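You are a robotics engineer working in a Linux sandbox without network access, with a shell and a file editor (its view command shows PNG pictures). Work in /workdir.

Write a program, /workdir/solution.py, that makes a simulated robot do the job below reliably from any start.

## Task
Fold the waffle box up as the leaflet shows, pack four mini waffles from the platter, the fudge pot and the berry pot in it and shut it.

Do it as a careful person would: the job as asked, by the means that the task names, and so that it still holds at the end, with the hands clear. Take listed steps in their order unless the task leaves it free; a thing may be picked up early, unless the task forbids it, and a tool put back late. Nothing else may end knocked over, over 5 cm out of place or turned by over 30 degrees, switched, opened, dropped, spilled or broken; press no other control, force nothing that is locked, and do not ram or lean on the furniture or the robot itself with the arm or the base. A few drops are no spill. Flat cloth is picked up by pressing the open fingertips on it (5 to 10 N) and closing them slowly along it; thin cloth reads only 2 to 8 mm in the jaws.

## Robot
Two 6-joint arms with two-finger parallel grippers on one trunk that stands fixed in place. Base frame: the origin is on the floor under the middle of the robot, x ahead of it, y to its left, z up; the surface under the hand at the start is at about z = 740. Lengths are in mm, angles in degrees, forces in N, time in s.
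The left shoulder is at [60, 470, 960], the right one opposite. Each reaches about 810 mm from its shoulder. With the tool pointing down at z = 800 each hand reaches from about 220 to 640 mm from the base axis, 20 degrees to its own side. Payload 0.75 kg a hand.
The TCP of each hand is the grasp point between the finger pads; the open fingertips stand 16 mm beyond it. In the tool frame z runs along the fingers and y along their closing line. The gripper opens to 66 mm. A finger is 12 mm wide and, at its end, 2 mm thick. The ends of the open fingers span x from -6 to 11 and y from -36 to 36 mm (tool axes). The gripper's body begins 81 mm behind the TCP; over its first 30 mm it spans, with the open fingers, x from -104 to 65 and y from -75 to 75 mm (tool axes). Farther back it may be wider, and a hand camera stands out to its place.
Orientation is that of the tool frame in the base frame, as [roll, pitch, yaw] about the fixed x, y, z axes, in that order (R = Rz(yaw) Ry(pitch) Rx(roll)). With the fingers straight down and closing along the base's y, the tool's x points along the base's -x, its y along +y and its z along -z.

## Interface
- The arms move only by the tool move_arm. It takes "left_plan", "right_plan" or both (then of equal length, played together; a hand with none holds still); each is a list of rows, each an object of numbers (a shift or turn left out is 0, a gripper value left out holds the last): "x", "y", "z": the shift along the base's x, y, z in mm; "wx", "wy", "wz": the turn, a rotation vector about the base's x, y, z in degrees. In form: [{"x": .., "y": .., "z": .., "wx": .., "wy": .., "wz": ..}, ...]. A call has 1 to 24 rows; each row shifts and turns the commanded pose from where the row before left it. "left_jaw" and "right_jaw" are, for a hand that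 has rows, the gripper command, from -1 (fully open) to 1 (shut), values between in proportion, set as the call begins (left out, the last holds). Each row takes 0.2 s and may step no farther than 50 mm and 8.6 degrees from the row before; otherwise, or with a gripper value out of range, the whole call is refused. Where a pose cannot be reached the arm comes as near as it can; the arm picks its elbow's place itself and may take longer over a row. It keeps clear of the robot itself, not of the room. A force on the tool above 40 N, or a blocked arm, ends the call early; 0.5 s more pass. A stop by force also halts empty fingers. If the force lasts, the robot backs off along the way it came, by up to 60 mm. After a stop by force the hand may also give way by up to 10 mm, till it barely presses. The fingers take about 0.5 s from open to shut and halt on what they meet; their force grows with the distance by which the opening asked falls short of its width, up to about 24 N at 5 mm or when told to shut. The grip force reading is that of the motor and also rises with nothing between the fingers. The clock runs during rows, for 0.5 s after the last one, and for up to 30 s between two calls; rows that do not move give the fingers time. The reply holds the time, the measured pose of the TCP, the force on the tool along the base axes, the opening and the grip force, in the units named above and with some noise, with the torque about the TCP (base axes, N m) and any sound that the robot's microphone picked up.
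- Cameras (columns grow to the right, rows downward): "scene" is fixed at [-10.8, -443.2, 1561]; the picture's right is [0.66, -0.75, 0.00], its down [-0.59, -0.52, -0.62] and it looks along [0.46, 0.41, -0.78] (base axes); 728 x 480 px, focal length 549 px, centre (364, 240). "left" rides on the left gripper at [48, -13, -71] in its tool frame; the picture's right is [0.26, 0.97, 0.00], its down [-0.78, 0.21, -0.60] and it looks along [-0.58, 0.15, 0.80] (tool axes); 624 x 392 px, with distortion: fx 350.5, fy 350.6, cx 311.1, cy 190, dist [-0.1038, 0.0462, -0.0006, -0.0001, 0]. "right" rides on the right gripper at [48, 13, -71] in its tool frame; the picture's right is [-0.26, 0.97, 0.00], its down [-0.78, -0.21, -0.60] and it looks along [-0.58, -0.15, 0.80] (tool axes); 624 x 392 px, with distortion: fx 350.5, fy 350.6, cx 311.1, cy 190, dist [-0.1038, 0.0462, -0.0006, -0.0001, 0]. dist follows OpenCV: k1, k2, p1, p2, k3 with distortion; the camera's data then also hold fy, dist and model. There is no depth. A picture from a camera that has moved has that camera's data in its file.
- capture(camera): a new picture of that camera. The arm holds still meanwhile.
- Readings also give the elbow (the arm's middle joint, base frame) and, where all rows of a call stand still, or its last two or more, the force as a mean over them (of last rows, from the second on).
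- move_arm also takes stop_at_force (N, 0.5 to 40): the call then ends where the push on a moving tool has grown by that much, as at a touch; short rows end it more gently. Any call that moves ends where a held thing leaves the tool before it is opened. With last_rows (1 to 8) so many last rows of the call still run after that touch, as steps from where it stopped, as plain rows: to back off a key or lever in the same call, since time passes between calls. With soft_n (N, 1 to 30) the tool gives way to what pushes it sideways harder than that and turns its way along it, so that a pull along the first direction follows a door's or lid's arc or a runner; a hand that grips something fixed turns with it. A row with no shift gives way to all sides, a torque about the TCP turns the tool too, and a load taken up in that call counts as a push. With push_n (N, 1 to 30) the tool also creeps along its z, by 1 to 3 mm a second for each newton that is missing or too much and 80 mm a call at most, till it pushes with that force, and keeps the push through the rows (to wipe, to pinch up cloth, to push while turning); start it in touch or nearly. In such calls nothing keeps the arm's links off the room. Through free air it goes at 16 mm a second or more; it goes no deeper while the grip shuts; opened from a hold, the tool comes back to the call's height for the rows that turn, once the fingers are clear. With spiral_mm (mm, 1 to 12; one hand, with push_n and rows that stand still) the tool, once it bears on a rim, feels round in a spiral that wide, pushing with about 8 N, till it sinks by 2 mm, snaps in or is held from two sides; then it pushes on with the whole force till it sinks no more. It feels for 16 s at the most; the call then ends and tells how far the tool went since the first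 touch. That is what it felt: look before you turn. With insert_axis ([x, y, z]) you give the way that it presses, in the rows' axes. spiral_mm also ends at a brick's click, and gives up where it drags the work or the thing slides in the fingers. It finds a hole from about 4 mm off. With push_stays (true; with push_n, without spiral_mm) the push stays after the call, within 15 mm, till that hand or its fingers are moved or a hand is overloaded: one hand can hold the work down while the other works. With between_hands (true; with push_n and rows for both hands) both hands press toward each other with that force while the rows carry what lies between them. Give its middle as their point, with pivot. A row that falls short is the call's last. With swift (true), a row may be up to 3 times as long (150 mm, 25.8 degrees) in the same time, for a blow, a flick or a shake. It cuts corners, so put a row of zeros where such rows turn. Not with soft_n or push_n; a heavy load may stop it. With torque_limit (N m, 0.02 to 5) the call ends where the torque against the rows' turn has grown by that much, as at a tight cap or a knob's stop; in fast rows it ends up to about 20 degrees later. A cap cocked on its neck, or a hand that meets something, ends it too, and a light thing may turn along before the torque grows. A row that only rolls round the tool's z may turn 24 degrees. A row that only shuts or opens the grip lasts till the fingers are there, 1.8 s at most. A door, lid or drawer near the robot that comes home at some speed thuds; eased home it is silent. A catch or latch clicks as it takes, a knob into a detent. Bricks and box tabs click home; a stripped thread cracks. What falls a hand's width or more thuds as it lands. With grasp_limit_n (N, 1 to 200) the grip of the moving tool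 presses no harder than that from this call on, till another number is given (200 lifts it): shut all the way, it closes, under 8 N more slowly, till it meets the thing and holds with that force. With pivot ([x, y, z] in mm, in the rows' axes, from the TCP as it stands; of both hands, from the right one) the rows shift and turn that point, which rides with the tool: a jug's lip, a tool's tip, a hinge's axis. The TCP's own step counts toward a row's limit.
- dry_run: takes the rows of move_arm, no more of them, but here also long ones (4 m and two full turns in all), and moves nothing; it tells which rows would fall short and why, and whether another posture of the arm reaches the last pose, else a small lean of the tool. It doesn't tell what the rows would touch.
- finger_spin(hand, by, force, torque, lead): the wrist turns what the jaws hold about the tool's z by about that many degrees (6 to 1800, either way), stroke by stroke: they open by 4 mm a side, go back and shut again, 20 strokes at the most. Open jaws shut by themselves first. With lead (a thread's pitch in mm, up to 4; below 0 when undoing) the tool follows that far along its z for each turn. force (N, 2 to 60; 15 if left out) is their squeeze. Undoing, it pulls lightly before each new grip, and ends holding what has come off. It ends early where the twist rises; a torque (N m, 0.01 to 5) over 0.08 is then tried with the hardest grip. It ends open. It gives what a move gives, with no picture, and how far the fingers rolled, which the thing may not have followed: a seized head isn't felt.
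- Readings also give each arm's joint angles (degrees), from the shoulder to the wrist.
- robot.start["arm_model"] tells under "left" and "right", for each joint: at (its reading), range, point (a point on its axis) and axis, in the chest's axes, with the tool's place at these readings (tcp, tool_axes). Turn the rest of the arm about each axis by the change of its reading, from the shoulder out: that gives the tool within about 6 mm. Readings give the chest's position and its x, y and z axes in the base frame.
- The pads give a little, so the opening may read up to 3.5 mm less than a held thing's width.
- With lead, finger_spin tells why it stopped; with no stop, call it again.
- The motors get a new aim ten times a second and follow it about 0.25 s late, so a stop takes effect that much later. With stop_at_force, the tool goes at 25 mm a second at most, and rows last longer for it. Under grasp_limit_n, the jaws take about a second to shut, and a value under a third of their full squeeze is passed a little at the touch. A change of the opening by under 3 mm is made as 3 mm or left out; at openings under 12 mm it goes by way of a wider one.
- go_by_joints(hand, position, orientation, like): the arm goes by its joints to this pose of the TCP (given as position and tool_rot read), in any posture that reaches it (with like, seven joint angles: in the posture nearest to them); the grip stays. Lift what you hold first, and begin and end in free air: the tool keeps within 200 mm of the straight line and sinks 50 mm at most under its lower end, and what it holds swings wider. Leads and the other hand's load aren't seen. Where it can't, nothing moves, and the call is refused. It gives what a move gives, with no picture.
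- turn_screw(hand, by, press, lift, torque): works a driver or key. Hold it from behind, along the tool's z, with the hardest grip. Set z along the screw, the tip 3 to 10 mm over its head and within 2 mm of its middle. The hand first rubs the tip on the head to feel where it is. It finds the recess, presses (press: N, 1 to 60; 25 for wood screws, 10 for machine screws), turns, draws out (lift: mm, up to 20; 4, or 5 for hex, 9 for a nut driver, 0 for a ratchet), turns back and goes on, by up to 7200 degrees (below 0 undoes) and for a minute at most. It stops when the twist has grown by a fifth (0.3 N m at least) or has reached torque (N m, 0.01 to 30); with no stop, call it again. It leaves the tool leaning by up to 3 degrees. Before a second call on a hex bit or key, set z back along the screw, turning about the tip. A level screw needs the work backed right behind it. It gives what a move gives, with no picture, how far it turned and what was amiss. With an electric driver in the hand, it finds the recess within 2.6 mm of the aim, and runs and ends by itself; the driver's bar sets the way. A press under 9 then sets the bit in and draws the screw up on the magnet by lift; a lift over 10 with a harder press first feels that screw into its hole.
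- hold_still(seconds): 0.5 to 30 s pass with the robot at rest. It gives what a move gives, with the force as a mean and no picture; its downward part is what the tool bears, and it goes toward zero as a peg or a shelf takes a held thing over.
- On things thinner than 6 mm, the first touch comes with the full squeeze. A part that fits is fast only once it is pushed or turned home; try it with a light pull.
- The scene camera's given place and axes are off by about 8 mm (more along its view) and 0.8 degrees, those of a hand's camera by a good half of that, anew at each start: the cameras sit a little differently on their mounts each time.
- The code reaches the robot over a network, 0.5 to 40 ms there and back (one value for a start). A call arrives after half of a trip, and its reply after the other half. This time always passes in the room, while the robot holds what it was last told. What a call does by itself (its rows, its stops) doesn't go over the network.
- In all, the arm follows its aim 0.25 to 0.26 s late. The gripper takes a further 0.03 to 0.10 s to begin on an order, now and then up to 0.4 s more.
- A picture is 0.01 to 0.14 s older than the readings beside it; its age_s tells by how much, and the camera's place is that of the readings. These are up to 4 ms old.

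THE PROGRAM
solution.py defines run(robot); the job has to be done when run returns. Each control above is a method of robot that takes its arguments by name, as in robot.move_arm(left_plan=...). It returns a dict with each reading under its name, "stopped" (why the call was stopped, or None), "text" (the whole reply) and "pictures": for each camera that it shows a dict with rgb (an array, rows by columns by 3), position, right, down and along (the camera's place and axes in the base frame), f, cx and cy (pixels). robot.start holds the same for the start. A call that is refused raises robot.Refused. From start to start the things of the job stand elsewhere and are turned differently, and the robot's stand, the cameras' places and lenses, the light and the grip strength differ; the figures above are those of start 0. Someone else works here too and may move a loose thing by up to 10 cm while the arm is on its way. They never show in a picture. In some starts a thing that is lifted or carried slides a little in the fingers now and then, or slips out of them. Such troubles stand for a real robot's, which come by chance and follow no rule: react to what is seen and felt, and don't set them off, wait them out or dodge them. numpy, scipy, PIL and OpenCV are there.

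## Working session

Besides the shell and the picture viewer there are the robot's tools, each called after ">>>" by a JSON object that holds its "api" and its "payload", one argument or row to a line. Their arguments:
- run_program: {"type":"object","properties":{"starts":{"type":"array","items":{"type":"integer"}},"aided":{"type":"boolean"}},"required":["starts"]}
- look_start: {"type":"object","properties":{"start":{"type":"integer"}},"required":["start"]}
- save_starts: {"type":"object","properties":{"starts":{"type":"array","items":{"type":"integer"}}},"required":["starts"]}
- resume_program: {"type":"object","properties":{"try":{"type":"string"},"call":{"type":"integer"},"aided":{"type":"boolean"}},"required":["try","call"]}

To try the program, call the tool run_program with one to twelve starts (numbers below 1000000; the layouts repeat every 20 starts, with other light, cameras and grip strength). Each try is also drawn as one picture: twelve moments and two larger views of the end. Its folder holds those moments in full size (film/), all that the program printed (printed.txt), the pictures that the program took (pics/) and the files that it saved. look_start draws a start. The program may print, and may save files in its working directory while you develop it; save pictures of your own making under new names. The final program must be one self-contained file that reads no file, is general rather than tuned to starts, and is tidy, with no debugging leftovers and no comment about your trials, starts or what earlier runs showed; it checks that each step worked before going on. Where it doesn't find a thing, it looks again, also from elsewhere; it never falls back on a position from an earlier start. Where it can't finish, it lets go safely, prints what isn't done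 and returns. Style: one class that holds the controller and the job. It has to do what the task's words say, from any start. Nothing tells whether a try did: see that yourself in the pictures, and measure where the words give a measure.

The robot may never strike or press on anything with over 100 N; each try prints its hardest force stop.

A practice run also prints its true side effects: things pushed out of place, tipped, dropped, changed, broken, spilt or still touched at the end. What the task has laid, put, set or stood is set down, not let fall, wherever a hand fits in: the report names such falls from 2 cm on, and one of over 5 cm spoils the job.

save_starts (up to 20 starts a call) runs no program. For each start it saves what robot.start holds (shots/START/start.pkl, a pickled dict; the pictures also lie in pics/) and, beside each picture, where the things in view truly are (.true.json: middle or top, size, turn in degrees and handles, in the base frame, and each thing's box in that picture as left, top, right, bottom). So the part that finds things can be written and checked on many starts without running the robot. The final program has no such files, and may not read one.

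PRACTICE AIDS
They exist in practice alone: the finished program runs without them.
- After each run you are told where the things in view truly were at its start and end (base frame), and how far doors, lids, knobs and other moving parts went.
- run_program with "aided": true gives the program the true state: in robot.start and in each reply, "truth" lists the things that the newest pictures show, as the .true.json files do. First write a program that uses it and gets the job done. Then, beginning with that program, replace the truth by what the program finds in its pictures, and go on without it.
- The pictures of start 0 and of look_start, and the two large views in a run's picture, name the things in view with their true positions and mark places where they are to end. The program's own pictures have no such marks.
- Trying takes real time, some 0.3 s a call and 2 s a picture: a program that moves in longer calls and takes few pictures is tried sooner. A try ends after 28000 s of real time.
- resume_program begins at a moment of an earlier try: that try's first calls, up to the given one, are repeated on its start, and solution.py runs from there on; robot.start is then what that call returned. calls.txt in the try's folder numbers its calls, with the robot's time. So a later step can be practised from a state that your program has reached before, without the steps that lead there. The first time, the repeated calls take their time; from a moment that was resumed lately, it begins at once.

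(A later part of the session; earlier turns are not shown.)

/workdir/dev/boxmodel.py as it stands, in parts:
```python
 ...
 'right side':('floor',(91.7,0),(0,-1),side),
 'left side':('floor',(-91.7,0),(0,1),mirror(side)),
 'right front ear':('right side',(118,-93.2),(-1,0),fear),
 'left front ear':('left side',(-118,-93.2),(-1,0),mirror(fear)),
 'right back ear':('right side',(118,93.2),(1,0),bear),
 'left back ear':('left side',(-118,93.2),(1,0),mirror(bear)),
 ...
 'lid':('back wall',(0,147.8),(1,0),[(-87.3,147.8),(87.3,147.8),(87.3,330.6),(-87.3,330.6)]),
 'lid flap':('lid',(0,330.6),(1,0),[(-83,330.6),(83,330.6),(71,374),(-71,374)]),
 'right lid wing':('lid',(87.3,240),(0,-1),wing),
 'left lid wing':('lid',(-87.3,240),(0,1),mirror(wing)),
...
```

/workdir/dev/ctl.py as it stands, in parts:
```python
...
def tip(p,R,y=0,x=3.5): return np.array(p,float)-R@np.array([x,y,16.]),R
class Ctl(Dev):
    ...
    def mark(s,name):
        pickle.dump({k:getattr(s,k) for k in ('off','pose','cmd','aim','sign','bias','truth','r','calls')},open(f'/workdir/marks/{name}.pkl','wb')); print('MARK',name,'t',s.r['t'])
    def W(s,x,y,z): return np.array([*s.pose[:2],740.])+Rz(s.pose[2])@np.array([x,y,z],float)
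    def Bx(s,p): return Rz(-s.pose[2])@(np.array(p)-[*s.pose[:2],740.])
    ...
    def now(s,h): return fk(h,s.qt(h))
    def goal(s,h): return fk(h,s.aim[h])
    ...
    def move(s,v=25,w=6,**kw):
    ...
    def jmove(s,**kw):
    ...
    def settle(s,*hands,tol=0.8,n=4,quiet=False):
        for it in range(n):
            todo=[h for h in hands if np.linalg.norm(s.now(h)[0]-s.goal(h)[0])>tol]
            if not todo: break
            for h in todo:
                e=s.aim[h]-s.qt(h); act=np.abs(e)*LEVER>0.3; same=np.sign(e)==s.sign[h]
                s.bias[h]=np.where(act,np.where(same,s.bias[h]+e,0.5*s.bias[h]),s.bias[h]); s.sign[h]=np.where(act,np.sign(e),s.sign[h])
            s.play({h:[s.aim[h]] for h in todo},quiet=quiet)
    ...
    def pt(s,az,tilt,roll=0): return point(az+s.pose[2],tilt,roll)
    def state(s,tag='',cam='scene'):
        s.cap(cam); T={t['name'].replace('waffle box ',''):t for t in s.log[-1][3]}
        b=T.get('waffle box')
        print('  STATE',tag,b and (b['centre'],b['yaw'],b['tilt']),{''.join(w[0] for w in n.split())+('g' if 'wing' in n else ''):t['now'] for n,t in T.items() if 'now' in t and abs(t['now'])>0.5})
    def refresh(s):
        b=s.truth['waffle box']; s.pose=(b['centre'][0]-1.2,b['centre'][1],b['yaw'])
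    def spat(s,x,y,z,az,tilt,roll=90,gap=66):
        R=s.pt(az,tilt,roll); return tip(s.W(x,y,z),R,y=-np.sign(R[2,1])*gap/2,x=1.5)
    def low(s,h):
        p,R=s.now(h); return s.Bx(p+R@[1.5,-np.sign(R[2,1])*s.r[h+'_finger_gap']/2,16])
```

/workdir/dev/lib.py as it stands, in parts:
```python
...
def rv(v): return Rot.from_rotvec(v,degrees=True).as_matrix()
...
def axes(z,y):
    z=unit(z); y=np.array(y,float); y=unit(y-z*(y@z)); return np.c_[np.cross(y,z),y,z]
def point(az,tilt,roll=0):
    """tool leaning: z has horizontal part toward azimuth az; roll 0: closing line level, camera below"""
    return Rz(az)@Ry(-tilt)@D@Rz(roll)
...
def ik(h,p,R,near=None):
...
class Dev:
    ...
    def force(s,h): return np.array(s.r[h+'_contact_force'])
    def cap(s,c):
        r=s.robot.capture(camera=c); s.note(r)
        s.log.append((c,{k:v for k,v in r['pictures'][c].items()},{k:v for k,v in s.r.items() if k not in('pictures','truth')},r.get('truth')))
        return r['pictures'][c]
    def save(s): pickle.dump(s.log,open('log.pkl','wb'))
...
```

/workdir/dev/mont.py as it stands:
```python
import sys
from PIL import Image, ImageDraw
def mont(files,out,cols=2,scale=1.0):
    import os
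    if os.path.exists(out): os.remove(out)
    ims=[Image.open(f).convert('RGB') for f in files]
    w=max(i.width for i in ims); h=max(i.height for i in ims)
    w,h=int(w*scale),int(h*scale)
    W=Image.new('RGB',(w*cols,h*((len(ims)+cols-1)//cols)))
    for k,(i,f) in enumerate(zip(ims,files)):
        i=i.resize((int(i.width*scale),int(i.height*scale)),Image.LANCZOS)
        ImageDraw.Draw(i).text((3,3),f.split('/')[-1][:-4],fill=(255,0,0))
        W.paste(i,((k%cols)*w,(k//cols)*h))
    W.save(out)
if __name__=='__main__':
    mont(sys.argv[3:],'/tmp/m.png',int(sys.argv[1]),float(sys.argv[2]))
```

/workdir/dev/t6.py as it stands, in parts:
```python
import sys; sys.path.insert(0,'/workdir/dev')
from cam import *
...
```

```bash
cd /workdir && ls runs/016_start3/pics/*.png | tr '\n' ' '; python3 dev/mont.py 2 1 $(ls runs/016_start3/pics/*_left.png | sed -n 9,12p)
```

```text
runs/016_start3/pics/000_left.png runs/016_start3/pics/000_right.png runs/016_start3/pics/000_scene.png runs/016_start3/pics/012_left.png runs/016_start3/pics/014_left.png runs/016_start3/pics/016_left.png runs/016_start3/pics/018_left.png runs/016_start3/pics/020_left.png runs/016_start3/pics/022_left.png runs/016_start3/pics/026_left.png runs/016_start3/pics/030_left.png runs/016_start3/pics/033_left.png runs/016_start3/pics/035_left.png runs/016_start3/pics/037_left.png runs/016_start3/pics/039_left.png runs/016_start3/pics/041_left.png runs/016_start3/pics/045_left.png 
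```

View /tmp/m.png

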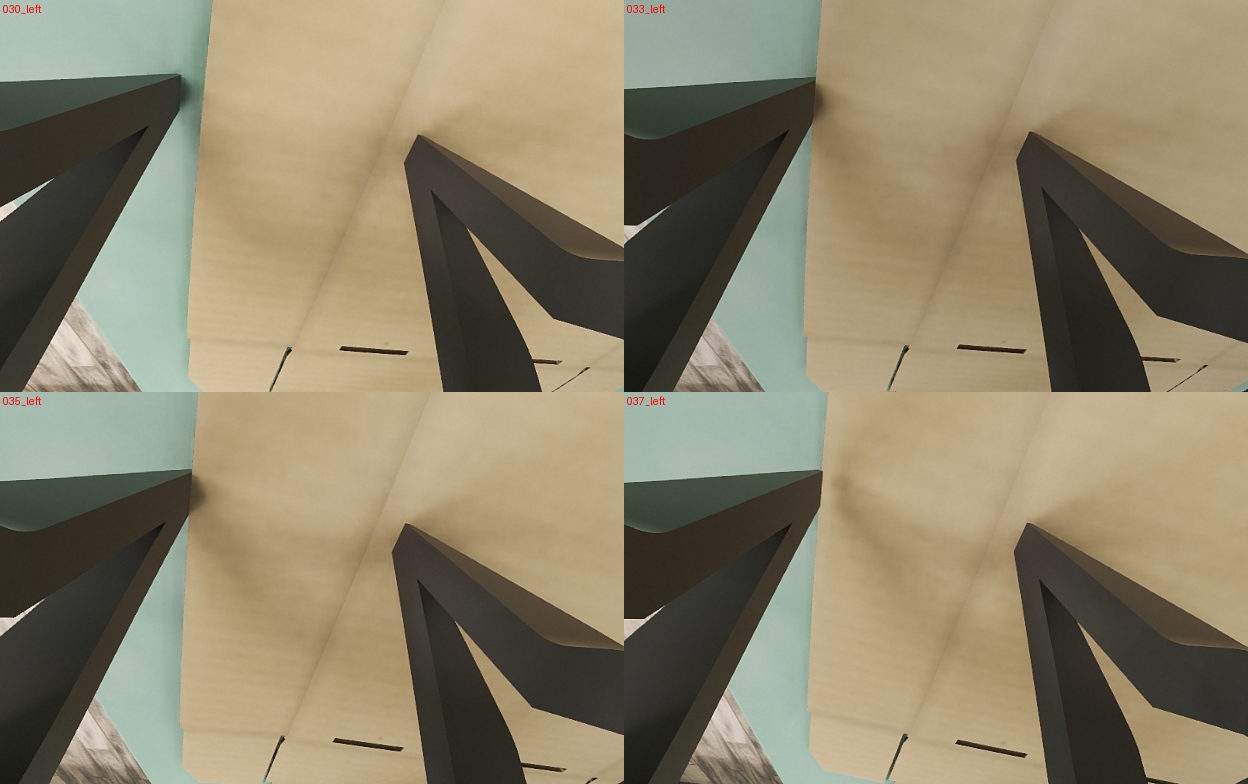

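```bash
cd /workdir && cat > solution.py <<'EOF'
import sys; sys.path.insert(0,'/workdir/dev')
from ctl import *
def run(robot):
    d=Ctl(robot); W=d.W
    def P(x,z,a,gap=66,y=20):  # inner fingertip at x,z ; a: outer finger raised by a
        B=Rz(d.pose[2]); R0=d.pt(-90,0,0); sg=np.sign((B.T@R0)[0,1])
        return tip(W(x,y,z),B@Ry(a)@B.T@R0,y=sg*gap/2,x=1.5)
    def rep(tag):
        p,R=d.now('left'); g=d.r['left_finger_gap']
        print(tag,'t',d.r['t'],[d.Bx(p+R@[1.5,s*g/2,16])[::2] for s in (1,-1)],'F',(Rz(-d.pose[2])@d.force('left')).round(),'gap',g,d.r['left_finger_force'])
    d.jmove(left=P(-80,80,-2),left_jaw=-1,quiet=True)
    for z,gap,A,w in ((-4,55.5,12,7),(-4,55.5,20,8),(-6,53,12,7),(-6,53,20,8),(-6,55,12,2)):
        d.move(left=P(-81,12,-2),quiet=True); d.settle('left',quiet=True)
        d.move(left=P(-82,z,-2),v=4,quiet=True)
        d.move(left=(None,None),left_jaw=1-gap/33,quiet=True); rep('shut')
        d.move(left=P(-82,z,A),w=w,quiet=True); rep(A)
        d.state('','left')
        d.move(left=(None,None),hold=5,quiet=True); rep('held'); d.state('','left')
        d.move(left=(None,None),left_jaw=-1,quiet=True); d.move(left=P(-81,40,0),quiet=True);  d.state('free','left'); d.refresh()
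        if d.truth['left side']['now']>4: break
    d.mark('a')
    d.save()
EOF
```

```text
(no output)
```

>>> {"api": "run_program", "payload": {
  "starts": [3],
  "aided": true
}}

```text
start 3: the program ran to its end; ended at 61 s after 58 calls; force stops 0; side effects: none; picture: runs/017_start3/film.png
truly, at the start (base frame, mm): waffle box middle [473.0, 55.0, 741.0], turned -14.0 degrees; mini waffle middle [399.0, -221.0, 758.0], turned -96.0 degrees; waffle box inside top [473.0, 56.0, 743.0], turned -14.0 degrees; mini waffle middle [387.0, -305.0, 758.0], turned -101.0 degrees; mini waffle middle [472.0, -317.0, 758.0], turned -95.0 degrees; mini waffle middle [484.0, -234.0, 758.0], turned -100.0 degrees; fudge pot middle [569.0, -246.0, 764.0], turned -89.0 degrees; berry pot middle [557.0, -329.0, 764.0], turned -109.0 degrees; waffle box left side middle [359.0, 84.0, 741.0], turned to 0.0 degrees (shut 90.0, open 0.0); waffle box left front ear middle [329.0, -35.0, 741.0], turned to -0.0 degrees (shut 90.0, open 0.0); platter middle [477.0, -275.0, 744.0], turned -98.0 degrees; waffle box front wall middle [442.0, -64.0, 741.0], turned to -0.0 degrees (shut 90.0, open 0.0); waffle box wall top middle [435.0, -92.0, 741.0], turned to -0.0 degrees (shut 90.0, open 0.0); waffle box inner wall middle [428.0, -119.0, 741.0], turned to 0.0 degrees (shut 90.0, open 0.0); waffle box left back ear middle [389.0, 202.0, 741.0], turned to 0.0 degrees (shut 90.0, open 0.0); waffle box back wall middle [503.0, 173.0, 741.0], turned to -0.0 degrees (shut 90.0, open 0.0)
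truly, at the end (base frame, mm): waffle box middle [483.0, 45.0, 742.0], turned -13.0 degrees; mini waffle middle [399.0, -221.0, 758.0], turned -96.0 degrees; waffle box inside top [484.0, 46.0, 743.0], turned -13.0 degrees; mini waffle middle [387.0, -305.0, 758.0], turned -101.0 degrees; mini waffle middle [472.0, -317.0, 758.0], turned -95.0 degrees; mini waffle middle [484.0, -234.0, 758.0], turned -100.0 degrees; fudge pot middle [569.0, -246.0, 764.0], turned -89.0 degrees; berry pot middle [557.0, -329.0, 764.0], turned -109.0 degrees; waffle box left side middle [369.0, 71.0, 743.0], turned to 4.1 degrees (shut 90.0, open 0.0); waffle box left back ear middle [397.0, 190.0, 743.0], turned to 0.3 degrees (shut 90.0, open 0.0); waffle box left front ear middle [342.0, -48.0, 743.0], turned to 0.0 degrees (shut 90.0, open 0.0); waffle box back wall middle [511.0, 164.0, 742.0], turned to -0.0 degrees (shut 90.0, open 0.0); waffle box front wall middle [456.0, -75.0, 742.0], turned to 0.3 degrees (shut 90.0, open 0.0); waffle box wall top middle [449.0, -103.0, 742.0], turned to -0.0 degrees (shut 90.0, open 0.0); waffle box left lid wing middle [434.0, 305.0, 742.0], turned to 0.1 degrees (shut 90.0, open 0.0); waffle box inner wall middle [443.0, -130.0, 742.0], turned to -0.0 degrees (shut 90.0, open 0.0)
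truly, parts that move: waffle box left side turns from 90 (shut) to 0 (open) degrees: 0 at the start, 0 to 15.9 on the way, 4.1 at the end; waffle box left front ear turns from 90 (shut) to 0 (open) degrees: -0 at the start, -0 to -0 on the way, 0 at the end; waffle box front wall turns from 90 (shut) to 0 (open) degrees: -0 at the start, -0 to 0.4 on the way, 0.3 at the end; waffle box wall top turns from 90 (shut) to 0 (open) degrees: -0 at the start, -0 to -0 on the way, -0 at the end; waffle box inner wall turns from 90 (shut) to 0 (open) degrees: 0 at the start, 0 to 0 on the way, -0 at the end; waffle box left back ear turns from 90 (shut) to 0 (open) degrees: 0 at the start, 0 to 0.3 on the way, 0.3 at the end; waffle box back wall turns from 90 (shut) to 0 (open) degrees: -0 at the start, -0 to 0.1 on the way, -0 at the end; waffle box left lid wing turns from 90 (shut) to 0 (open) degrees: 0 at the start, 0 to 0.1 on the way, 0.1 at the end
shut t 13.1 [array([-85.7,   3.6]), array([-143.3,    0.8])] F [-5.  5. 17.] gap 57.7 4.0
12 t 14.1 [array([-83.7,   4.3]), array([-138.4,   14.8])] F [-3.  2.  9.] gap 55.7 0.0
  STATE  ([472.0, 53.0, 741.0], -14.0, 0) {}
held t 15.8 [array([-83.7,   4.2]), array([-138.4,   15. ])] F [-3.  2.  7.] gap 55.7 0.2
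  STATE  ([472.0, 53.0, 741.0], -14.0, 0) {}
  STATE free ([474.0, 53.0, 741.0], -14.0, 0) {}
shut t 23.5 [array([-83.2,   3.6]), array([-141.4,    1. ])] F [-5.  4. 15.] gap 58.3 5.9
20 t 24.6 [array([-81.5,   4.6]), array([-134.5,   22.6])] F [-1.  1.  6.] gap 56.0 0.0
  STATE  ([474.0, 51.0, 741.0], -14.0, 0) {}
held t 26.4 [array([-80.8,   4.2]), array([-133.8,   22.3])] F [-3.  1.  6.] gap 56.0 0.1
  STATE  ([474.0, 51.0, 741.0], -14.0, 0) {}
  STATE free ([476.0, 51.0, 741.0], -14.0, 0) {}
shut t 39.5 [array([-83.6,   3.6]), array([-140.6,    1. ])] F [-9.  7. 19.] gap 57.1 10.6
12 t 40.5 [array([-81.6,   4.1]), array([-136.7,   14.5])] F [-5.  4. 13.] gap 56.0 7.4
  STATE  ([478.0, 48.0, 741.0], -13.0, 0) {'ls': 15.7}
held t 42.2 [array([-81.5,   4.1]), array([-136.5,   14.8])] F [-5.  4. 13.] gap 56.0 7.4
  STATE  ([478.0, 48.0, 741.0], -13.0, 0) {'ls': 15.9}
  STATE free ([480.0, 48.0, 742.0], -13.0, 0) {'ls': 1.1}
shut t 55.0 [array([-83.5,   3.6]), array([-141.2,    0.9])] F [-7.  5. 19.] gap 57.7 13.1
20 t 56.7 [array([-85.1,   4.2]), array([-134.8,   22. ])] F [-4.  3.  8.] gap 52.8 0.1
  STATE  ([480.0, 45.0, 741.0], -13.0, 0) {'ls': 4.1}
held t 58.5 [array([-85.2,   4.2]), array([-134.7,   21.8])] F [-4.  3.  8.] gap 52.5 0.1
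  STATE  ([480.0, 45.0, 741.0], -13.0, 0) {'ls': 4.1}
  STATE free ([483.0, 45.0, 742.0], -13.0, 0) {'ls': 4.1}
MARK a t 60.8
```

```bash
cd /workdir
cat > solution.py <<'EOF'
import sys; sys.path.insert(0,'/workdir/dev')
from ctl import *
def run(robot):
    d=Ctl(robot); W=d.W
    def P(x,z,a,gap=66,y=20):  # inner fingertip at x,z ; a: outer finger raised by a
        B=Rz(d.pose[2]); R0=d.pt(-90,0,0); sg=np.sign((B.T@R0)[0,1])
        return tip(W(x,y,z),B@Ry(a)@B.T@R0,y=sg*gap/2,x=1.5)
    def rep(tag):
        p,R=d.now('left'); g=d.r['left_finger_gap']
        print(tag,'t',d.r['t'],[d.Bx(p+R@[1.5,s*g/2,16])[::2] for s in (1,-1)],'F',(Rz(-d.pose[2])@d.force('left')).round(),'gap',g,d.r['left_finger_force'])
    d.jmove(left=P(-80,80,-2),left_jaw=-1,quiet=True)
    for z,F in ((-6,10),(-7,12),(-6,8)):
        d.move(left=P(-81,12,-2),quiet=True); d.settle('left',quiet=True)
        d.move(left=P(-82,z,-2),v=4,quiet=True)
        d.move(left=(None,None),left_jaw=1-48/33,grasp_limit_n=F,quiet=True); rep('shut')
        for A in (10,18,26,34):
            d.move(left=P(-82,z-A/5,A),quiet=True); rep(A)
            d.state('','left')
            if d.r['left_finger_force']<2: break
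        d.move(left=(None,None),left_jaw=-1,quiet=True); d.move(left=P(-81,40,0),quiet=True);  d.state('free','left'); d.refresh()
        if d.truth['left side']['now']>8: break
    d.mark('a')
    d.save()
EOF
```

```text
(no output)
```

>>> {"api": "run_program", "payload": {
  "starts": [3],
  "aided": true
}}

```text
start 3: the program ran to its end; ended at 25 s after 21 calls; force stops 0; side effects: none; picture: runs/018_start3/film.png
truly, at the start (base frame, mm): waffle box middle [473.0, 55.0, 741.0], turned -14.0 degrees; mini waffle middle [399.0, -221.0, 758.0], turned -96.0 degrees; waffle box inside top [473.0, 56.0, 743.0], turned -14.0 degrees; mini waffle middle [387.0, -305.0, 758.0], turned -101.0 degrees; mini waffle middle [472.0, -317.0, 758.0], turned -95.0 degrees; mini waffle middle [484.0, -234.0, 758.0], turned -100.0 degrees; fudge pot middle [569.0, -246.0, 764.0], turned -89.0 degrees; berry pot middle [557.0, -329.0, 764.0], turned -109.0 degrees; waffle box left side middle [359.0, 84.0, 741.0], turned to 0.0 degrees (shut 90.0, open 0.0); waffle box left front ear middle [329.0, -35.0, 741.0], turned to -0.0 degrees (shut 90.0, open 0.0); platter middle [477.0, -275.0, 744.0], turned -98.0 degrees; waffle box front wall middle [442.0, -64.0, 741.0], turned to -0.0 degrees (shut 90.0, open 0.0); waffle box wall top middle [435.0, -92.0, 741.0], turned to -0.0 degrees (shut 90.0, open 0.0); waffle box inner wall middle [428.0, -119.0, 741.0], turned to 0.0 degrees (shut 90.0, open 0.0); waffle box left back ear middle [389.0, 202.0, 741.0], turned to 0.0 degrees (shut 90.0, open 0.0); waffle box back wall middle [503.0, 173.0, 741.0], turned to -0.0 degrees (shut 90.0, open 0.0)
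truly, at the end (base frame, mm): waffle box middle [478.0, 50.0, 741.0], turned -13.0 degrees; mini waffle middle [399.0, -221.0, 758.0], turned -96.0 degrees; waffle box inside top [478.0, 51.0, 743.0], turned -13.0 degrees; mini waffle middle [387.0, -305.0, 758.0], turned -101.0 degrees; mini waffle middle [472.0, -317.0, 758.0], turned -95.0 degrees; mini waffle middle [484.0, -234.0, 758.0], turned -100.0 degrees; fudge pot middle [569.0, -246.0, 764.0], turned -89.0 degrees; berry pot middle [557.0, -329.0, 764.0], turned -109.0 degrees; waffle box left side middle [364.0, 77.0, 747.0], turned to 13.0 degrees (shut 90.0, open 0.0); waffle box left back ear middle [393.0, 195.0, 747.0], turned to 0.1 degrees (shut 90.0, open 0.0); waffle box left front ear middle [336.0, -42.0, 747.0], turned to -0.0 degrees (shut 90.0, open 0.0); waffle box back wall middle [506.0, 169.0, 742.0], turned to 0.0 degrees (shut 90.0, open 0.0); waffle box front wall middle [449.0, -69.0, 742.0], turned to 0.4 degrees (shut 90.0, open 0.0); waffle box wall top middle [443.0, -97.0, 742.0], turned to -0.0 degrees (shut 90.0, open 0.0); waffle box left lid wing middle [430.0, 311.0, 742.0], turned to 0.0 degrees (shut 90.0, open 0.0); waffle box inner wall middle [436.0, -125.0, 742.0], turned to -0.0 degrees (shut 90.0, open 0.0)
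truly, parts that move: waffle box left side turns from 90 (shut) to 0 (open) degrees: 0 at the start, 0 to 38.3 on the way, 13 at the end; waffle box left front ear turns from 90 (shut) to 0 (open) degrees: -0 at the start, -0 to -0 on the way, -0 at the end; waffle box front wall turns from 90 (shut) to 0 (open) degrees: -0 at the start, -0 to 0.4 on the way, 0.4 at the end; waffle box wall top turns from 90 (shut) to 0 (open) degrees: -0 at the start, -0 to -0 on the way, -0 at the end; waffle box inner wall turns from 90 (shut) to 0 (open) degrees: 0 at the start, 0 to 0 on the way, -0 at the end; waffle box left back ear turns from 90 (shut) to 0 (open) degrees: 0 at the start, 0 to 0.1 on the way, 0.1 at the end; waffle box back wall turns from 90 (shut) to 0 (open) degrees: -0 at the start, -0 to 0.2 on the way, 0 at the end; waffle box left lid wing turns from 90 (shut) to 0 (open) degrees: 0 at the start, 0 to 0 on the way, 0 at the end
shut t 17.7 [array([-84.5,   3.6]), array([-142.4,    0.8])] F [-8.  6. 19.] gap 58.0 9.6
10 t 19.2 [array([-82.8,   3.8]), array([-138.8,   12.8])] F [-8.  5. 14.] gap 56.8 9.5
  STATE  ([472.0, 52.0, 741.0], -14.0, 0) {'ls': 13.7}
18 t 20.1 [array([-82.5,   4. ]), array([-136.3,   20.4])] F [-6.  5. 15.] gap 56.3 8.4
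  STATE  ([473.0, 52.0, 741.0], -14.0, 0) {'ls': 22.5}
26 t 21.6 [array([-86.6,   4.5]), array([-133.,   27.])] F [-9.  6. 16.] gap 51.6 7.8
  STATE  ([473.0, 52.0, 741.0], -14.0, 0) {'ls': 30.7}
34 t 22.6 [array([-86.6,   4.5]), array([-128.7,   32.3])] F [-8.  5. 15.] gap 50.5 5.2
  STATE  ([473.0, 51.0, 741.0], -14.0, 0) {'ls': 38.3}
  STATE free ([478.0, 50.0, 741.0], -13.0, 0) {'ls': 13.0}
MARK a t 25.2
```

```bash
cd /workdir && cp marks/a.pkl marks/b.pkl && tail -3 runs/018_start3/calls.txt && cat > solution.py <<'EOF'
import sys; sys.path.insert(0,'/workdir/dev')
from ctl import *
def run(robot):
    d=Ctl(robot,'/workdir/marks/b.pkl'); W=d.W
    RR=d.pt(90,40,0)
    S=lambda x,z: d.spat(x,55,z,0,45)
    d.move(left=(d.goal('left')[0]+[0,0,40],None),quiet=True)
    d.jmove(left=S(-160,50),right=tip(W(0,-60,60),RR),left_jaw=-1,right_jaw=-1,quiet=True)
    d.move(right=tip(W(0,-60,14),RR),left=S(-155,6),quiet=True)
    d.move(right=tip(W(0,-60,-2),RR),left=S(-155,5),v=4)
    def arc(a,r=40):
        a=np.radians(a); return S(-91.7-r*np.cos(a)-1.5*np.sin(a),1.5+r*np.sin(a)-1.5*np.cos(a))
    d.move(left=arc(6),quiet=True)
    cur=6
    for A in (45,60,90,110,125,140):
        d.move(left=[arc(a) for a in np.arange(cur,A+1,5)],quiet=True)
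        d.state(A,'left'); a=d.truth['left side']['now']
        cur=max(6,a-55)
        d.move(left=[arc(a) for a in np.arange(A,cur-1,-10)],quiet=True)
        d.state('rel','left')
    robot.hold_still(seconds=20); d.state('20s','left')
    d.mark('a')
    d.save()
EOF
```

```text
19 23.5 s move_arm
20 25.2 s move_arm
21 25.2 s capture
```

>>> {"api": "resume_program", "payload": {
  "try": "018_start3",
  "call": 21,
  "aided": true
}}

```text
start 3: the program ran to its end; ended at 94 s after 32 calls; force stops 0; side effects: wx box is still touched; picture: runs/019_start3/film.png
truly, at the start (base frame, mm): waffle box middle [473.0, 55.0, 741.0], turned -14.0 degrees; mini waffle middle [399.0, -221.0, 758.0], turned -96.0 degrees; waffle box inside top [473.0, 56.0, 743.0], turned -14.0 degrees; mini waffle middle [387.0, -305.0, 758.0], turned -101.0 degrees; mini waffle middle [472.0, -317.0, 758.0], turned -95.0 degrees; mini waffle middle [484.0, -234.0, 758.0], turned -100.0 degrees; fudge pot middle [569.0, -246.0, 764.0], turned -89.0 degrees; berry pot middle [557.0, -329.0, 764.0], turned -109.0 degrees; waffle box left side middle [359.0, 84.0, 741.0], turned to 0.0 degrees (shut 90.0, open 0.0); waffle box left front ear middle [329.0, -35.0, 741.0], turned to -0.0 degrees (shut 90.0, open 0.0); platter middle [477.0, -275.0, 744.0], turned -98.0 degrees; waffle box front wall middle [442.0, -64.0, 741.0], turned to -0.0 degrees (shut 90.0, open 0.0); waffle box wall top middle [435.0, -92.0, 741.0], turned to -0.0 degrees (shut 90.0, open 0.0); waffle box inner wall middle [428.0, -119.0, 741.0], turned to 0.0 degrees (shut 90.0, open 0.0); waffle box left back ear middle [389.0, 202.0, 741.0], turned to 0.0 degrees (shut 90.0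, open 0.0); waffle box back wall middle [503.0, 173.0, 741.0], turned to -0.0 degrees (shut 90.0, open 0.0)
truly, at the end (base frame, mm): waffle box middle [489.0, 51.0, 741.0], turned -15.0 degrees; mini waffle middle [399.0, -221.0, 758.0], turned -96.0 degrees; waffle box inside top [489.0, 52.0, 743.0], turned -15.0 degrees; mini waffle middle [387.0, -305.0, 758.0], turned -101.0 degrees; mini waffle middle [472.0, -317.0, 758.0], turned -95.0 degrees; mini waffle middle [484.0, -234.0, 758.0], turned -100.0 degrees; fudge pot middle [569.0, -246.0, 764.0], turned -89.0 degrees; berry pot middle [557.0, -329.0, 764.0], turned -109.0 degrees; waffle box front wall middle [457.0, -67.0, 742.0], turned to 0.7 degrees (shut 90.0, open 0.0); waffle box left side middle [376.0, 81.0, 746.0], turned to 10.8 degrees (shut 90.0, open 0.0); waffle box left back ear middle [409.0, 199.0, 746.0], turned to 0.0 degrees (shut 90.0, open 0.0); waffle box wall top middle [449.0, -95.0, 742.0], turned to -0.0 degrees (shut 90.0, open 0.0); waffle box inner wall middle [442.0, -122.0, 743.0], turned to 0.0 degrees (shut 90.0, open 0.0); waffle box left front ear middle [344.0, -37.0, 746.0], turned to -0.0 degrees (shut 90.0, open 0.0); waffle box right front ear middle [570.0, -98.0, 742.0], turned to 0.7 degrees (shut 90.0, open 0.0); waffle box right side middle [602.0, 20.0, 742.0], turned to 0.0 degrees (shut 90.0, open 0.0)
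truly, parts that move: waffle box left side turns from 90 (shut) to 0 (open) degrees: 0 at the start, 0 to 38.3 on the way, 10.8 at the end; waffle box left front ear turns from 90 (shut) to 0 (open) degrees: -0 at the start, -0 to -0 on the way, -0 at the end; waffle box front wall turns from 90 (shut) to 0 (open) degrees: -0 at the start, -0 to 0.8 on the way, 0.7 at the end; waffle box wall top turns from 90 (shut) to 0 (open) degrees: -0 at the start, -0 to -0 on the way, -0 at the end; waffle box inner wall turns from 90 (shut) to 0 (open) degrees: 0 at the start, 0 to 0 on the way, 0 at the end; waffle box left back ear turns from 90 (shut) to 0 (open) degrees: 0 at the start, 0 to 0.1 on the way, 0 at the end; waffle box back wall turns from 90 (shut) to 0 (open) degrees: -0 at the start, -0 to 0.2 on the way, 0 at the end; waffle box left lid wing turns from 90 (shut) to 0 (open) degrees: 0 at the start, 0 to 0 on the way, 0 at the end
t32.4 l tip [-130.7   58.7   27.9] err [ 1.   1.7 -0.4] F [-1  2  2] gap 65.5 q [ 64  31 122 -99  34  53]
t32.4 r tip [  2.  -54.4   8.8] err [ 2.   5.6 10.8] F [-3 -6 11] gap 66.1 q [ 42  51  80  55  26 -81]
  STATE 45 ([483.0, 54.0, 742.0], -14.0, 0) {'ls': 27.1}
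  STATE rel ([484.0, 53.0, 741.0], -14.0, 0) {'fw': 0.6, 'ls': 15.9, 'rfe': 0.6}
  STATE 60 ([488.0, 51.0, 742.0], -15.0, 1) {'fw': 0.6, 'ls': 30.5, 'rfe': 0.6}
  STATE rel ([489.0, 50.0, 741.0], -15.0, 0) {'fw': 0.8, 'ls': 14.2, 'rfe': 0.7}
  STATE 90 ([489.0, 50.0, 741.0], -15.0, 0) {'fw': 0.8, 'ls': 14.2, 'rfe': 0.7}
  STATE rel ([489.0, 50.0, 741.0], -15.0, 0) {'fw': 0.8, 'ls': 4.9, 'rfe': 0.7}
  STATE 110 ([489.0, 50.0, 741.0], -15.0, 0) {'fw': 0.8, 'ls': 10.7, 'rfe': 0.7}
  STATE rel ([489.0, 50.0, 741.0], -15.0, 0) {'fw': 0.8, 'ls': 10.7, 'rfe': 0.7}
  STATE 125 ([489.0, 50.0, 741.0], -15.0, 0) {'fw': 0.8, 'ls': 10.7, 'rfe': 0.7}
  STATE rel ([489.0, 50.0, 741.0], -15.0, 0) {'fw': 0.8, 'ls': 10.8, 'rfe': 0.7}
  STATE 140 ([489.0, 50.0, 741.0], -15.0, 0) {'fw': 0.7, 'ls': 10.8, 'rfe': 0.7}
  STATE rel ([489.0, 51.0, 741.0], -15.0, 0) {'fw': 0.7, 'ls': 10.8, 'rfe': 0.7}
  STATE 20s ([489.0, 51.0, 741.0], -15.0, 0) {'fw': 0.7, 'ls': 10.8, 'rfe': 0.7}
MARK a t 73.2
```

```bash
cd /workdir && cat > solution.py <<'EOF'
import sys; sys.path.insert(0,'/workdir/dev')
from ctl import *
def run(robot):
    d=Ctl(robot,'/workdir/marks/b.pkl'); W=d.W
    RR=d.pt(90,40,0)
    S=lambda x,z: d.spat(x,20,z,0,45)
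    d.move(left=(d.goal('left')[0]+[0,0,40],None),quiet=True)
    d.jmove(left=S(-160,50),right=tip(W(35,0,60),RR),left_jaw=-1,right_jaw=-1,quiet=True)
    d.move(right=tip(W(35,0,14),RR),left=S(-155,6),quiet=True)
    d.move(right=tip(W(35,0,-8),RR),left=S(-155,4),v=4)
    def arc(a,k=11):
        t=np.radians(min(45,a) if a<45 else a); a=np.radians(a); t=max(t,np.radians(45))
        return S(-91.7-51*np.cos(a)-1.5*np.sin(a)+k*np.cos(t),1.5+51*np.sin(a)-1.5*np.cos(a)-k*np.sin(t))
    d.move(left=arc(12),quiet=True)
    cur=12
    for A in (45,65,90,110,125,140):
        d.move(left=[arc(a) for a in np.arange(A,cur-1,-5)[::-1]],quiet=True); print(d.low('left'),d.force('left'))
        d.state(A,'left'); a=d.truth['left side']['now']
        cur=max(12,a-50)
        d.move(left=[arc(a) for a in np.arange(A,cur-1,-8)],quiet=True)
        d.state('rel','left')
    robot.hold_still(seconds=20); d.state('20s','left')
    d.mark('a')
    d.save()
EOF
```

```text
(no output)
```

>>> {"api": "resume_program", "payload": {
  "try": "018_start3",
  "call": 21,
  "aided": true
}}

```text
start 3: the program ran to its end; ended at 95 s after 32 calls; force stops 0; side effects: wx box is still touched; picture: runs/020_start3/film.png
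truly, at the start (base frame, mm): waffle box middle [473.0, 55.0, 741.0], turned -14.0 degrees; mini waffle middle [399.0, -221.0, 758.0], turned -96.0 degrees; waffle box inside top [473.0, 56.0, 743.0], turned -14.0 degrees; mini waffle middle [387.0, -305.0, 758.0], turned -101.0 degrees; mini waffle middle [472.0, -317.0, 758.0], turned -95.0 degrees; mini waffle middle [484.0, -234.0, 758.0], turned -100.0 degrees; fudge pot middle [569.0, -246.0, 764.0], turned -89.0 degrees; berry pot middle [557.0, -329.0, 764.0], turned -109.0 degrees; waffle box left side middle [359.0, 84.0, 741.0], turned to 0.0 degrees (shut 90.0, open 0.0); waffle box left front ear middle [329.0, -35.0, 741.0], turned to -0.0 degrees (shut 90.0, open 0.0); platter middle [477.0, -275.0, 744.0], turned -98.0 degrees; waffle box front wall middle [442.0, -64.0, 741.0], turned to -0.0 degrees (shut 90.0, open 0.0); waffle box wall top middle [435.0, -92.0, 741.0], turned to -0.0 degrees (shut 90.0, open 0.0); waffle box inner wall middle [428.0, -119.0, 741.0], turned to 0.0 degrees (shut 90.0, open 0.0); waffle box left back ear middle [389.0, 202.0, 741.0], turned to 0.0 degrees (shut 90.0, open 0.0); waffle box back wall middle [503.0, 173.0, 741.0], turned to -0.0 degrees (shut 90.0, open 0.0)
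truly, at the end (base frame, mm): waffle box middle [490.0, 53.0, 741.0], turned -14.0 degrees; mini waffle middle [399.0, -221.0, 758.0], turned -96.0 degrees; waffle box inside top [490.0, 55.0, 743.0], turned -14.0 degrees; mini waffle middle [387.0, -305.0, 758.0], turned -101.0 degrees; mini waffle middle [472.0, -317.0, 758.0], turned -95.0 degrees; mini waffle middle [484.0, -234.0, 758.0], turned -100.0 degrees; fudge pot middle [569.0, -246.0, 764.0], turned -89.0 degrees; berry pot middle [557.0, -329.0, 764.0], turned -109.0 degrees; waffle box left side middle [377.0, 80.0, 747.0], turned to 13.2 degrees (shut 90.0, open 0.0); waffle box right side middle [604.0, 25.0, 742.0], turned to 0.2 degrees (shut 90.0, open 0.0); waffle box left back ear middle [406.0, 199.0, 747.0], turned to 0.0 degrees (shut 90.0, open 0.0); waffle box front wall middle [461.0, -66.0, 741.0], turned to -0.0 degrees (shut 90.0, open 0.0); waffle box back wall middle [519.0, 172.0, 741.0], turned to 0.0 degrees (shut 90.0, open 0.0); waffle box left front ear middle [348.0, -39.0, 747.0], turned to -0.0 degrees (shut 90.0, open 0.0); waffle box right front ear middle [575.0, -94.0, 742.0], turned to 0.2 degrees (shut 90.0, open 0.0); waffle box wall top middle [454.0, -94.0, 741.0], turned to 0.0 degrees (shut 90.0, open 0.0)
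truly, parts that move: waffle box left side turns from 90 (shut) to 0 (open) degrees: 0 at the start, 0 to 36.8 on the way, 13.2 at the end; waffle box left front ear turns from 90 (shut) to 0 (open) degrees: -0 at the start, -0 to -0 on the way, -0 at the end; waffle box front wall turns from 90 (shut) to 0 (open) degrees: -0 at the start, -0 to 0.4 on the way, -0 at the end; waffle box wall top turns from 90 (shut) to 0 (open) degrees: -0 at the start, -0 to -0 on the way, 0 at the end; waffle box inner wall turns from 90 (shut) to 0 (open) degrees: 0 at the start, 0 to 0 on the way, -0 at the end; waffle box left back ear turns from 90 (shut) to 0 (open) degrees: 0 at the start, 0 to 0.1 on the way, 0 at the end; waffle box back wall turns from 90 (shut) to 0 (open) degrees: -0 at the start, -0 to -0 on the way, 0 at the end; waffle box left lid wing turns from 90 (shut) to 0 (open) degrees: 0 at the start, 0 to 0 on the way, 0 at the end
t32.2 l tip [-131.4   22.9   27.6] err [0.3 0.9 0.3] F [-2  2  2] gap 65.5 q [ 67  33 116 -91  35  47]
t32.2 r tip [36.6  7.3  8.7] err [ 1.6  7.3 16.7] F [-3 -7 13] gap 66.1 q [ 43  64  51  37  35 -59]
[-126.4   21.6   22.8] [-1.1  1.4 -5. ]
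  STATE 45 ([484.0, 55.0, 741.0], -14.0, 0) {'ls': 29.4}
  STATE rel ([485.0, 54.0, 741.0], -14.0, 0) {'ls': 15.2}
[-118.1   19.4   28.9] [-3.3  1.1 -6.2]
  STATE 65 ([490.0, 53.0, 741.0], -14.0, 0) {'ls': 36.8}
  STATE rel ([490.0, 52.0, 741.0], -14.0, 0) {'ls': 15.1}
[-92.9  20.2  42.6] [-1.3  3.6  2. ]
  STATE 90 ([490.0, 53.0, 741.0], -14.0, 0) {'ls': 15.1}
  STATE rel ([490.0, 53.0, 741.0], -14.0, 0) {'ls': 13.2}
[-78.5  19.6  41.7] [-1.7  2.9  2.2]
  STATE 110 ([490.0, 53.0, 741.0], -14.0, 0) {'ls': 13.2}
  STATE rel ([490.0, 53.0, 741.0], -14.0, 0) {'ls': 13.2}
[-68.9  18.8  35.9] [-1.6  2.9  2. ]
  STATE 125 ([490.0, 53.0, 741.0], -14.0, 0) {'ls': 13.2}
  STATE rel ([490.0, 53.0, 741.0], -14.0, 0) {'ls': 13.2}
[-63.3  19.3  28.1] [-1.2  2.   1.1]
  STATE 140 ([490.0, 53.0, 741.0], -14.0, 0) {'ls': 13.2}
  STATE rel ([490.0, 53.0, 741.0], -14.0, 0) {'ls': 13.2}
  STATE 20s ([490.0, 53.0, 741.0], -14.0, 0) {'ls': 13.2}
MARK a t 74.2
```

```bash
cd /workdir
cat > solution.py <<'EOF'
import sys; sys.path.insert(0,'/workdir/dev')
from ctl import *
def run(robot):
    d=Ctl(robot,'/workdir/marks/b.pkl'); W=d.W
    def P(x,z,a,gap=66,y=60):  # inner fingertip at x,z ; a: outer finger raised by a
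        B=Rz(d.pose[2]); R0=d.pt(-90,0,0); sg=np.sign((B.T@R0)[0,1])
        return tip(W(x,y,z),B@Ry(a)@B.T@R0,y=sg*gap/2,x=1.5)
    def rep(tag):
        p,R=d.now('left'); g=d.r['left_finger_gap']
        print(tag,'t',d.r['t'],[d.Bx(p+R@[1.5,s*g/2,16])[::2] for s in (1,-1)],'F',(Rz(-d.pose[2])@d.force('left')).round(),'gap',g,d.r['left_finger_force'],end='')
        d.state('','left')
    for k in range(3):
        d.move(left=P(-81,40,0),quiet=True)
        d.move(left=P(-81,12,0),quiet=True); d.settle('left',quiet=True)
        d.move(left=P(-82,-4,0),v=4,quiet=True)
        d.move(left=(None,None),left_jaw=1,grasp_limit_n=10,quiet=True); rep('shut')
        for A in (15,30,45):
            g=d.r['left_finger_gap']
            d.move(left=P(-82,-4-A/8,A,gap=g+6),quiet=True); rep(A)
            if d.r['left_finger_gap']<8: break
        d.move(left=P(-82,6,A,gap=g+6),quiet=True)
        d.move(left=(None,None),left_jaw=-1,quiet=True); rep('open'); d.move(left=P(-81,60,A),quiet=True);  d.state('free','left'); d.refresh()
        if d.truth['left side']['now']>70: break
    robot.hold_still(seconds=20); d.state('20s','left')
    d.mark('a')
    d.save()
EOF
```

```text
(no output)
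```

>>> {"api": "resume_program", "payload": {
  "try": "018_start3",
  "call": 21,
  "aided": true
}}

```text
start 3: the program crashed; ended at 40 s after 13 calls; force stops 0; side effects: wx box is still touched; wx box left side is still touched; picture: runs/021_start3/film.png
truly, at the start (base frame, mm): waffle box middle [473.0, 55.0, 741.0], turned -14.0 degrees; mini waffle middle [399.0, -221.0, 758.0], turned -96.0 degrees; waffle box inside top [473.0, 56.0, 743.0], turned -14.0 degrees; mini waffle middle [387.0, -305.0, 758.0], turned -101.0 degrees; mini waffle middle [472.0, -317.0, 758.0], turned -95.0 degrees; mini waffle middle [484.0, -234.0, 758.0], turned -100.0 degrees; fudge pot middle [569.0, -246.0, 764.0], turned -89.0 degrees; berry pot middle [557.0, -329.0, 764.0], turned -109.0 degrees; waffle box left side middle [359.0, 84.0, 741.0], turned to 0.0 degrees (shut 90.0, open 0.0); waffle box left front ear middle [329.0, -35.0, 741.0], turned to -0.0 degrees (shut 90.0, open 0.0); platter middle [477.0, -275.0, 744.0], turned -98.0 degrees; waffle box front wall middle [442.0, -64.0, 741.0], turned to -0.0 degrees (shut 90.0, open 0.0); waffle box wall top middle [435.0, -92.0, 741.0], turned to -0.0 degrees (shut 90.0, open 0.0); waffle box inner wall middle [428.0, -119.0, 741.0], turned to 0.0 degrees (shut 90.0, open 0.0); waffle box left back ear middle [389.0, 202.0, 741.0], turned to 0.0 degrees (shut 90.0, open 0.0); waffle box back wall middle [503.0, 173.0, 741.0], turned to -0.0 degrees (shut 90.0, open 0.0)
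truly, at the end (base frame, mm): waffle box middle [481.0, 48.0, 741.0], turned -13.0 degrees; mini waffle middle [399.0, -221.0, 758.0], turned -96.0 degrees; waffle box inside top [481.0, 50.0, 743.0], turned -13.0 degrees; mini waffle middle [387.0, -305.0, 758.0], turned -101.0 degrees; mini waffle middle [472.0, -317.0, 758.0], turned -95.0 degrees; mini waffle middle [484.0, -234.0, 758.0], turned -100.0 degrees; fudge pot middle [569.0, -246.0, 764.0], turned -89.0 degrees; berry pot middle [557.0, -329.0, 764.0], turned -109.0 degrees; waffle box left side middle [374.0, 73.0, 760.0], turned to 45.4 degrees (shut 90.0, open 0.0); waffle box left back ear middle [402.0, 192.0, 760.0], turned to 0.0 degrees (shut 90.0, open 0.0); waffle box back wall middle [508.0, 167.0, 742.0], turned to 0.1 degrees (shut 90.0, open 0.0); waffle box left front ear middle [347.0, -46.0, 760.0], turned to -0.0 degrees (shut 90.0, open 0.0); waffle box left lid wing middle [431.0, 309.0, 742.0], turned to 0.0 degrees (shut 90.0, open 0.0); waffle box front wall middle [453.0, -71.0, 742.0], turned to 0.2 degrees (shut 90.0, open 0.0); waffle box lid middle [535.0, 281.0, 742.0], turned to -0.1 degrees (shut 90.0, open 0.0); waffle box right side middle [595.0, 22.0, 742.0], turned to 0.1 degrees (shut 90.0, open 0.0)
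truly, parts that move: waffle box left side turns from 90 (shut) to 0 (open) degrees: 0 at the start, 0 to 45.4 on the way, 45.4 at the end; waffle box left front ear turns from 90 (shut) to 0 (open) degrees: -0 at the start, -0 to -0 on the way, -0 at the end; waffle box front wall turns from 90 (shut) to 0 (open) degrees: -0 at the start, -0 to 0.4 on the way, 0.2 at the end; waffle box wall top turns from 90 (shut) to 0 (open) degrees: -0 at the start, -0 to -0 on the way, -0 at the end; waffle box inner wall turns from 90 (shut) to 0 (open) degrees: 0 at the start, 0 to 0 on the way, -0 at the end; waffle box left back ear turns from 90 (shut) to 0 (open) degrees: 0 at the start, 0 to 0.1 on the way, 0 at the end; waffle box back wall turns from 90 (shut) to 0 (open) degrees: -0 at the start, -0 to 0.1 on the way, 0.1 at the end; waffle box left lid wing turns from 90 (shut) to 0 (open) degrees: 0 at the start, 0 to 0 on the way, 0 at the end
shut t 37.1 [array([-81. ,   3.4]), array([-139.3,    2.4])] F [-3.  2. 13.] gap 58.3 8.1  STATE  ([478.0, 49.0, 741.0], -13.0, 0) {'ls': 13.0}
15 t 38.4 [array([-84.3,   4.3]), array([-135.5,   17.4])] F [-6.  2. 12.] gap 52.8 6.2  STATE  ([478.0, 49.0, 741.0], -13.0, 0) {'ls': 31.4}
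30 t 39.8 [array([-87.3,   4.6]), array([-127.5,   27.7])] F [-5.  1. 10.] gap 46.4 9.6  STATE  ([481.0, 48.0, 741.0], -13.0, 0) {'ls': 45.4}
Traceback (most recent call last):
  File "solution.py", line 19, in run
    d.move(left=P(-82,-4-A/8,A,gap=g+6),quiet=True); rep(A)
    ~~~~~~^^^^^^^^^^^^^^^^^^^^^^^^^^^^^^^^^^^^^^^^^
  File "/workdir/dev/ctl.py", line 71, in move
    if margin(q)<1: raise RuntimeError(f'{h} unreachable {p0+d*k/n} {q}')
                    ^^^^^^^^^^^^^^^^^^^^^^^^^^^^^^^^^^^^^^^^^^^^^^^^^^^^^
RuntimeError: left unreachable [399.7 127.8 760.4] [ 38.6  73.2  31.5  17.4 111.5 -63.3]
```

```bash
cd /workdir && cat > dev/exp.py <<'EOF'
from ctl import *
PIV={'left side':(-91.7,0),'right side':(91.7,0),'front wall':(0,-96.7),'back wall':(0,96.7)}
SHORT={'left side':'N','right side':'F','left front ear':'Nfe','right front ear':'Ffe','left back ear':'Nbe','right back ear':'Fbe','front wall':'fw','wall top':'top','inner wall':'in','back wall':'bw','lid':'lid','lid flap':'flap','left lid wing':'Nw','right lid wing':'Fw'}
class Exp(Ctl):
    def look(s,tag='',cams=('scene',),quiet=False):
        T={}
        for c in cams:
            s.cap(c); T.update({t['name'].replace('waffle box ',''):t for t in s.log[-1][3]})
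        A=[];B=[]
        for n,p in PIV.items():
            if n in T: A.append(p); B.append(T[n]['pivot'][:2])
        b=T.get('waffle box')
        if b:
            A.append((1.2,0)); B.append(b['centre'][:2]); A=np.array(A,float); B=np.array(B,float); a=A-A.mean(0); c=B-B.mean(0)
            y0=np.radians(b['yaw']); w=1e4
            yaw=np.arctan2((a[:,0]*c[:,1]-a[:,1]*c[:,0]).sum()+w*.3*np.sin(y0),(a*c).sum()+w*.3*np.cos(y0))
            o=B.mean(0)-Rz(np.degrees(yaw))[:2,:2]@A.mean(0); s.seen=(o[0],o[1],np.degrees(yaw))
        s.ang={SHORT[n]:t['now'] for n,t in s.truth.items() if n in SHORT}
        if not quiet: print(' ',tag,b and (np.array(s.seen),b['tilt']),' '.join(f"{SHORT[n]}={t['now']:.0f}" for n,t in T.items() if n in SHORT and abs(t['now'])>1.5))
    def sync(s,tag='',**kw): s.look(tag,**kw); s.pose=s.seen
    def jaw(s,h,gap,limit=200,**kw): s.move(**{h:(None,None),h+'_jaw':1-gap/33},grasp_limit_n=limit,quiet=True,**kw)
    def gap(s,h): return s.r[h+'_finger_gap']
    def rep(s,h,tag='',cams=None):
        p,R=s.now(h); g=s.gap(h)
        print(tag,h[0],'t',s.r['t'],*[s.Bx(p+R@[1.5,k*g/2,16]) for k in (1,-1)],'F',(Rz(-s.pose[2])@s.force(h)).round().astype(int),'gap',g,s.r[h+'_finger_force'],end='')
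        if cams is None: print()
        else: s.look('',cams)
    def up(s,h,z=60): s.move(**{h:(s.goal(h)[0]+[0,0,z],None)},quiet=True)
    def drag(s,target,z=-3):
        RL=point(-45,10,0); RR=point(50,25,0); a=(-30,190); b=(-30,-110); W=s.W
        s.jmove(left=tip(W(*a,50),RL),right=tip(W(*b,50),RR),left_jaw=1,right_jaw=1,quiet=True)
        s.move(left=tip(W(*a,12),RL),right=tip(W(*b,14),RR),quiet=True)
        s.move(left=tip(W(*a,z),RL),right=tip(W(*b,z),RR),v=5,quiet=True)
        s.rep('left'); s.rep('right')
        p0=np.array(s.pose); L=[];Rr=[]
        for f in np.linspace(0,1,5)[1:]:
            s.pose=p0+(np.array(target)-p0)*f; L.append(tip(W(*a,z),RL)); Rr.append(tip(W(*b,z),RR))
        s.move(left=L,right=Rr,v=10,quiet=True)
        s.rep('left'); s.rep('right')
        s.move(left=tip(W(*a,70),RL),right=tip(W(*b,70),RR),quiet=True)
        s.sync('dragged')
    def pinchpose(s,h,o,out,d,z,a,gap=66,flip=False):
        """inner tip d inside hinge point o (box xy); out: azimuth of the flat panel; a: outer finger raised"""
        B=Rz(s.pose[2]); u=Rz(out)@[1,0,0]; ax=np.cross(u,[0,0,1]); sg=-1 if flip else 1
        R=B@rv(ax*a)@axes([0,0,-1],u*sg)
        return tip(s.W(o[0]-d*u[0],o[1]-d*u[1],z),R,y=-sg*gap/2,x=1.5)
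EOF
cat > /tmp/a.py <<'EOF'
import sys; sys.path.insert(0,'/workdir/dev')
from exp import *
d=Exp.__new__(Exp); d.pose=(385,70,0)
for o,out in (((-91.7,65),180),((91.7,65),0)):
  for flip in (0,1):
    print(o,flip)
    for a in (0,20,40,55): print('  ',a,ik('left',*d.pinchpose('left',o,out,10,3,a,flip=flip)))
EOF
python3 /tmp/a.py
```

```text
(-91.7, 65) 0
   0 [ 57.8  30.1 110.1  -0.   39.7 147.8]
   20 [ 49.4  36.1  98.4  17.4  60.1 128.7]
   40 [ 43.1  46.5  83.6  26.3  82.2 121.8]
   55 [ 39.7  56.4  70.9  32.   98.8 120.9]
(-91.7, 65) 1
   0 [ 58.   30.4 109.5  -0.   40.1 -32. ]
   20 [ 49.6  36.4  97.7  17.5  60.3 -51. ]
   40 [ 43.3  46.8  83.   26.4  82.5 -57.9]
   55 [ 40.   56.8  70.2  32.2  99.  -58.7]
(91.7, 65) 0
   0 [ 37.4  55.1  59.3  -0.   65.6 -52.6]
   20 [ 42.8  44.3  81.5 -20.7  41.1 -33.1]
   40 [ 48.9  40.7  96.1 -66.   32.   13.6]
   55 [ 53.5  42.6 102.6 -96.3  41.5  46.2]
(91.7, 65) 1
   0 [ 37.2  54.7  60.1  -0.   65.2 127.2]
   20 [ 42.5  44.   82.2 -20.8  40.7 146.8]
   40 [  48.7   40.4   96.7  -66.5   31.7 -166. ]
   55 [  53.3   42.4  103.2  -96.9   41.4 -133.3]
```

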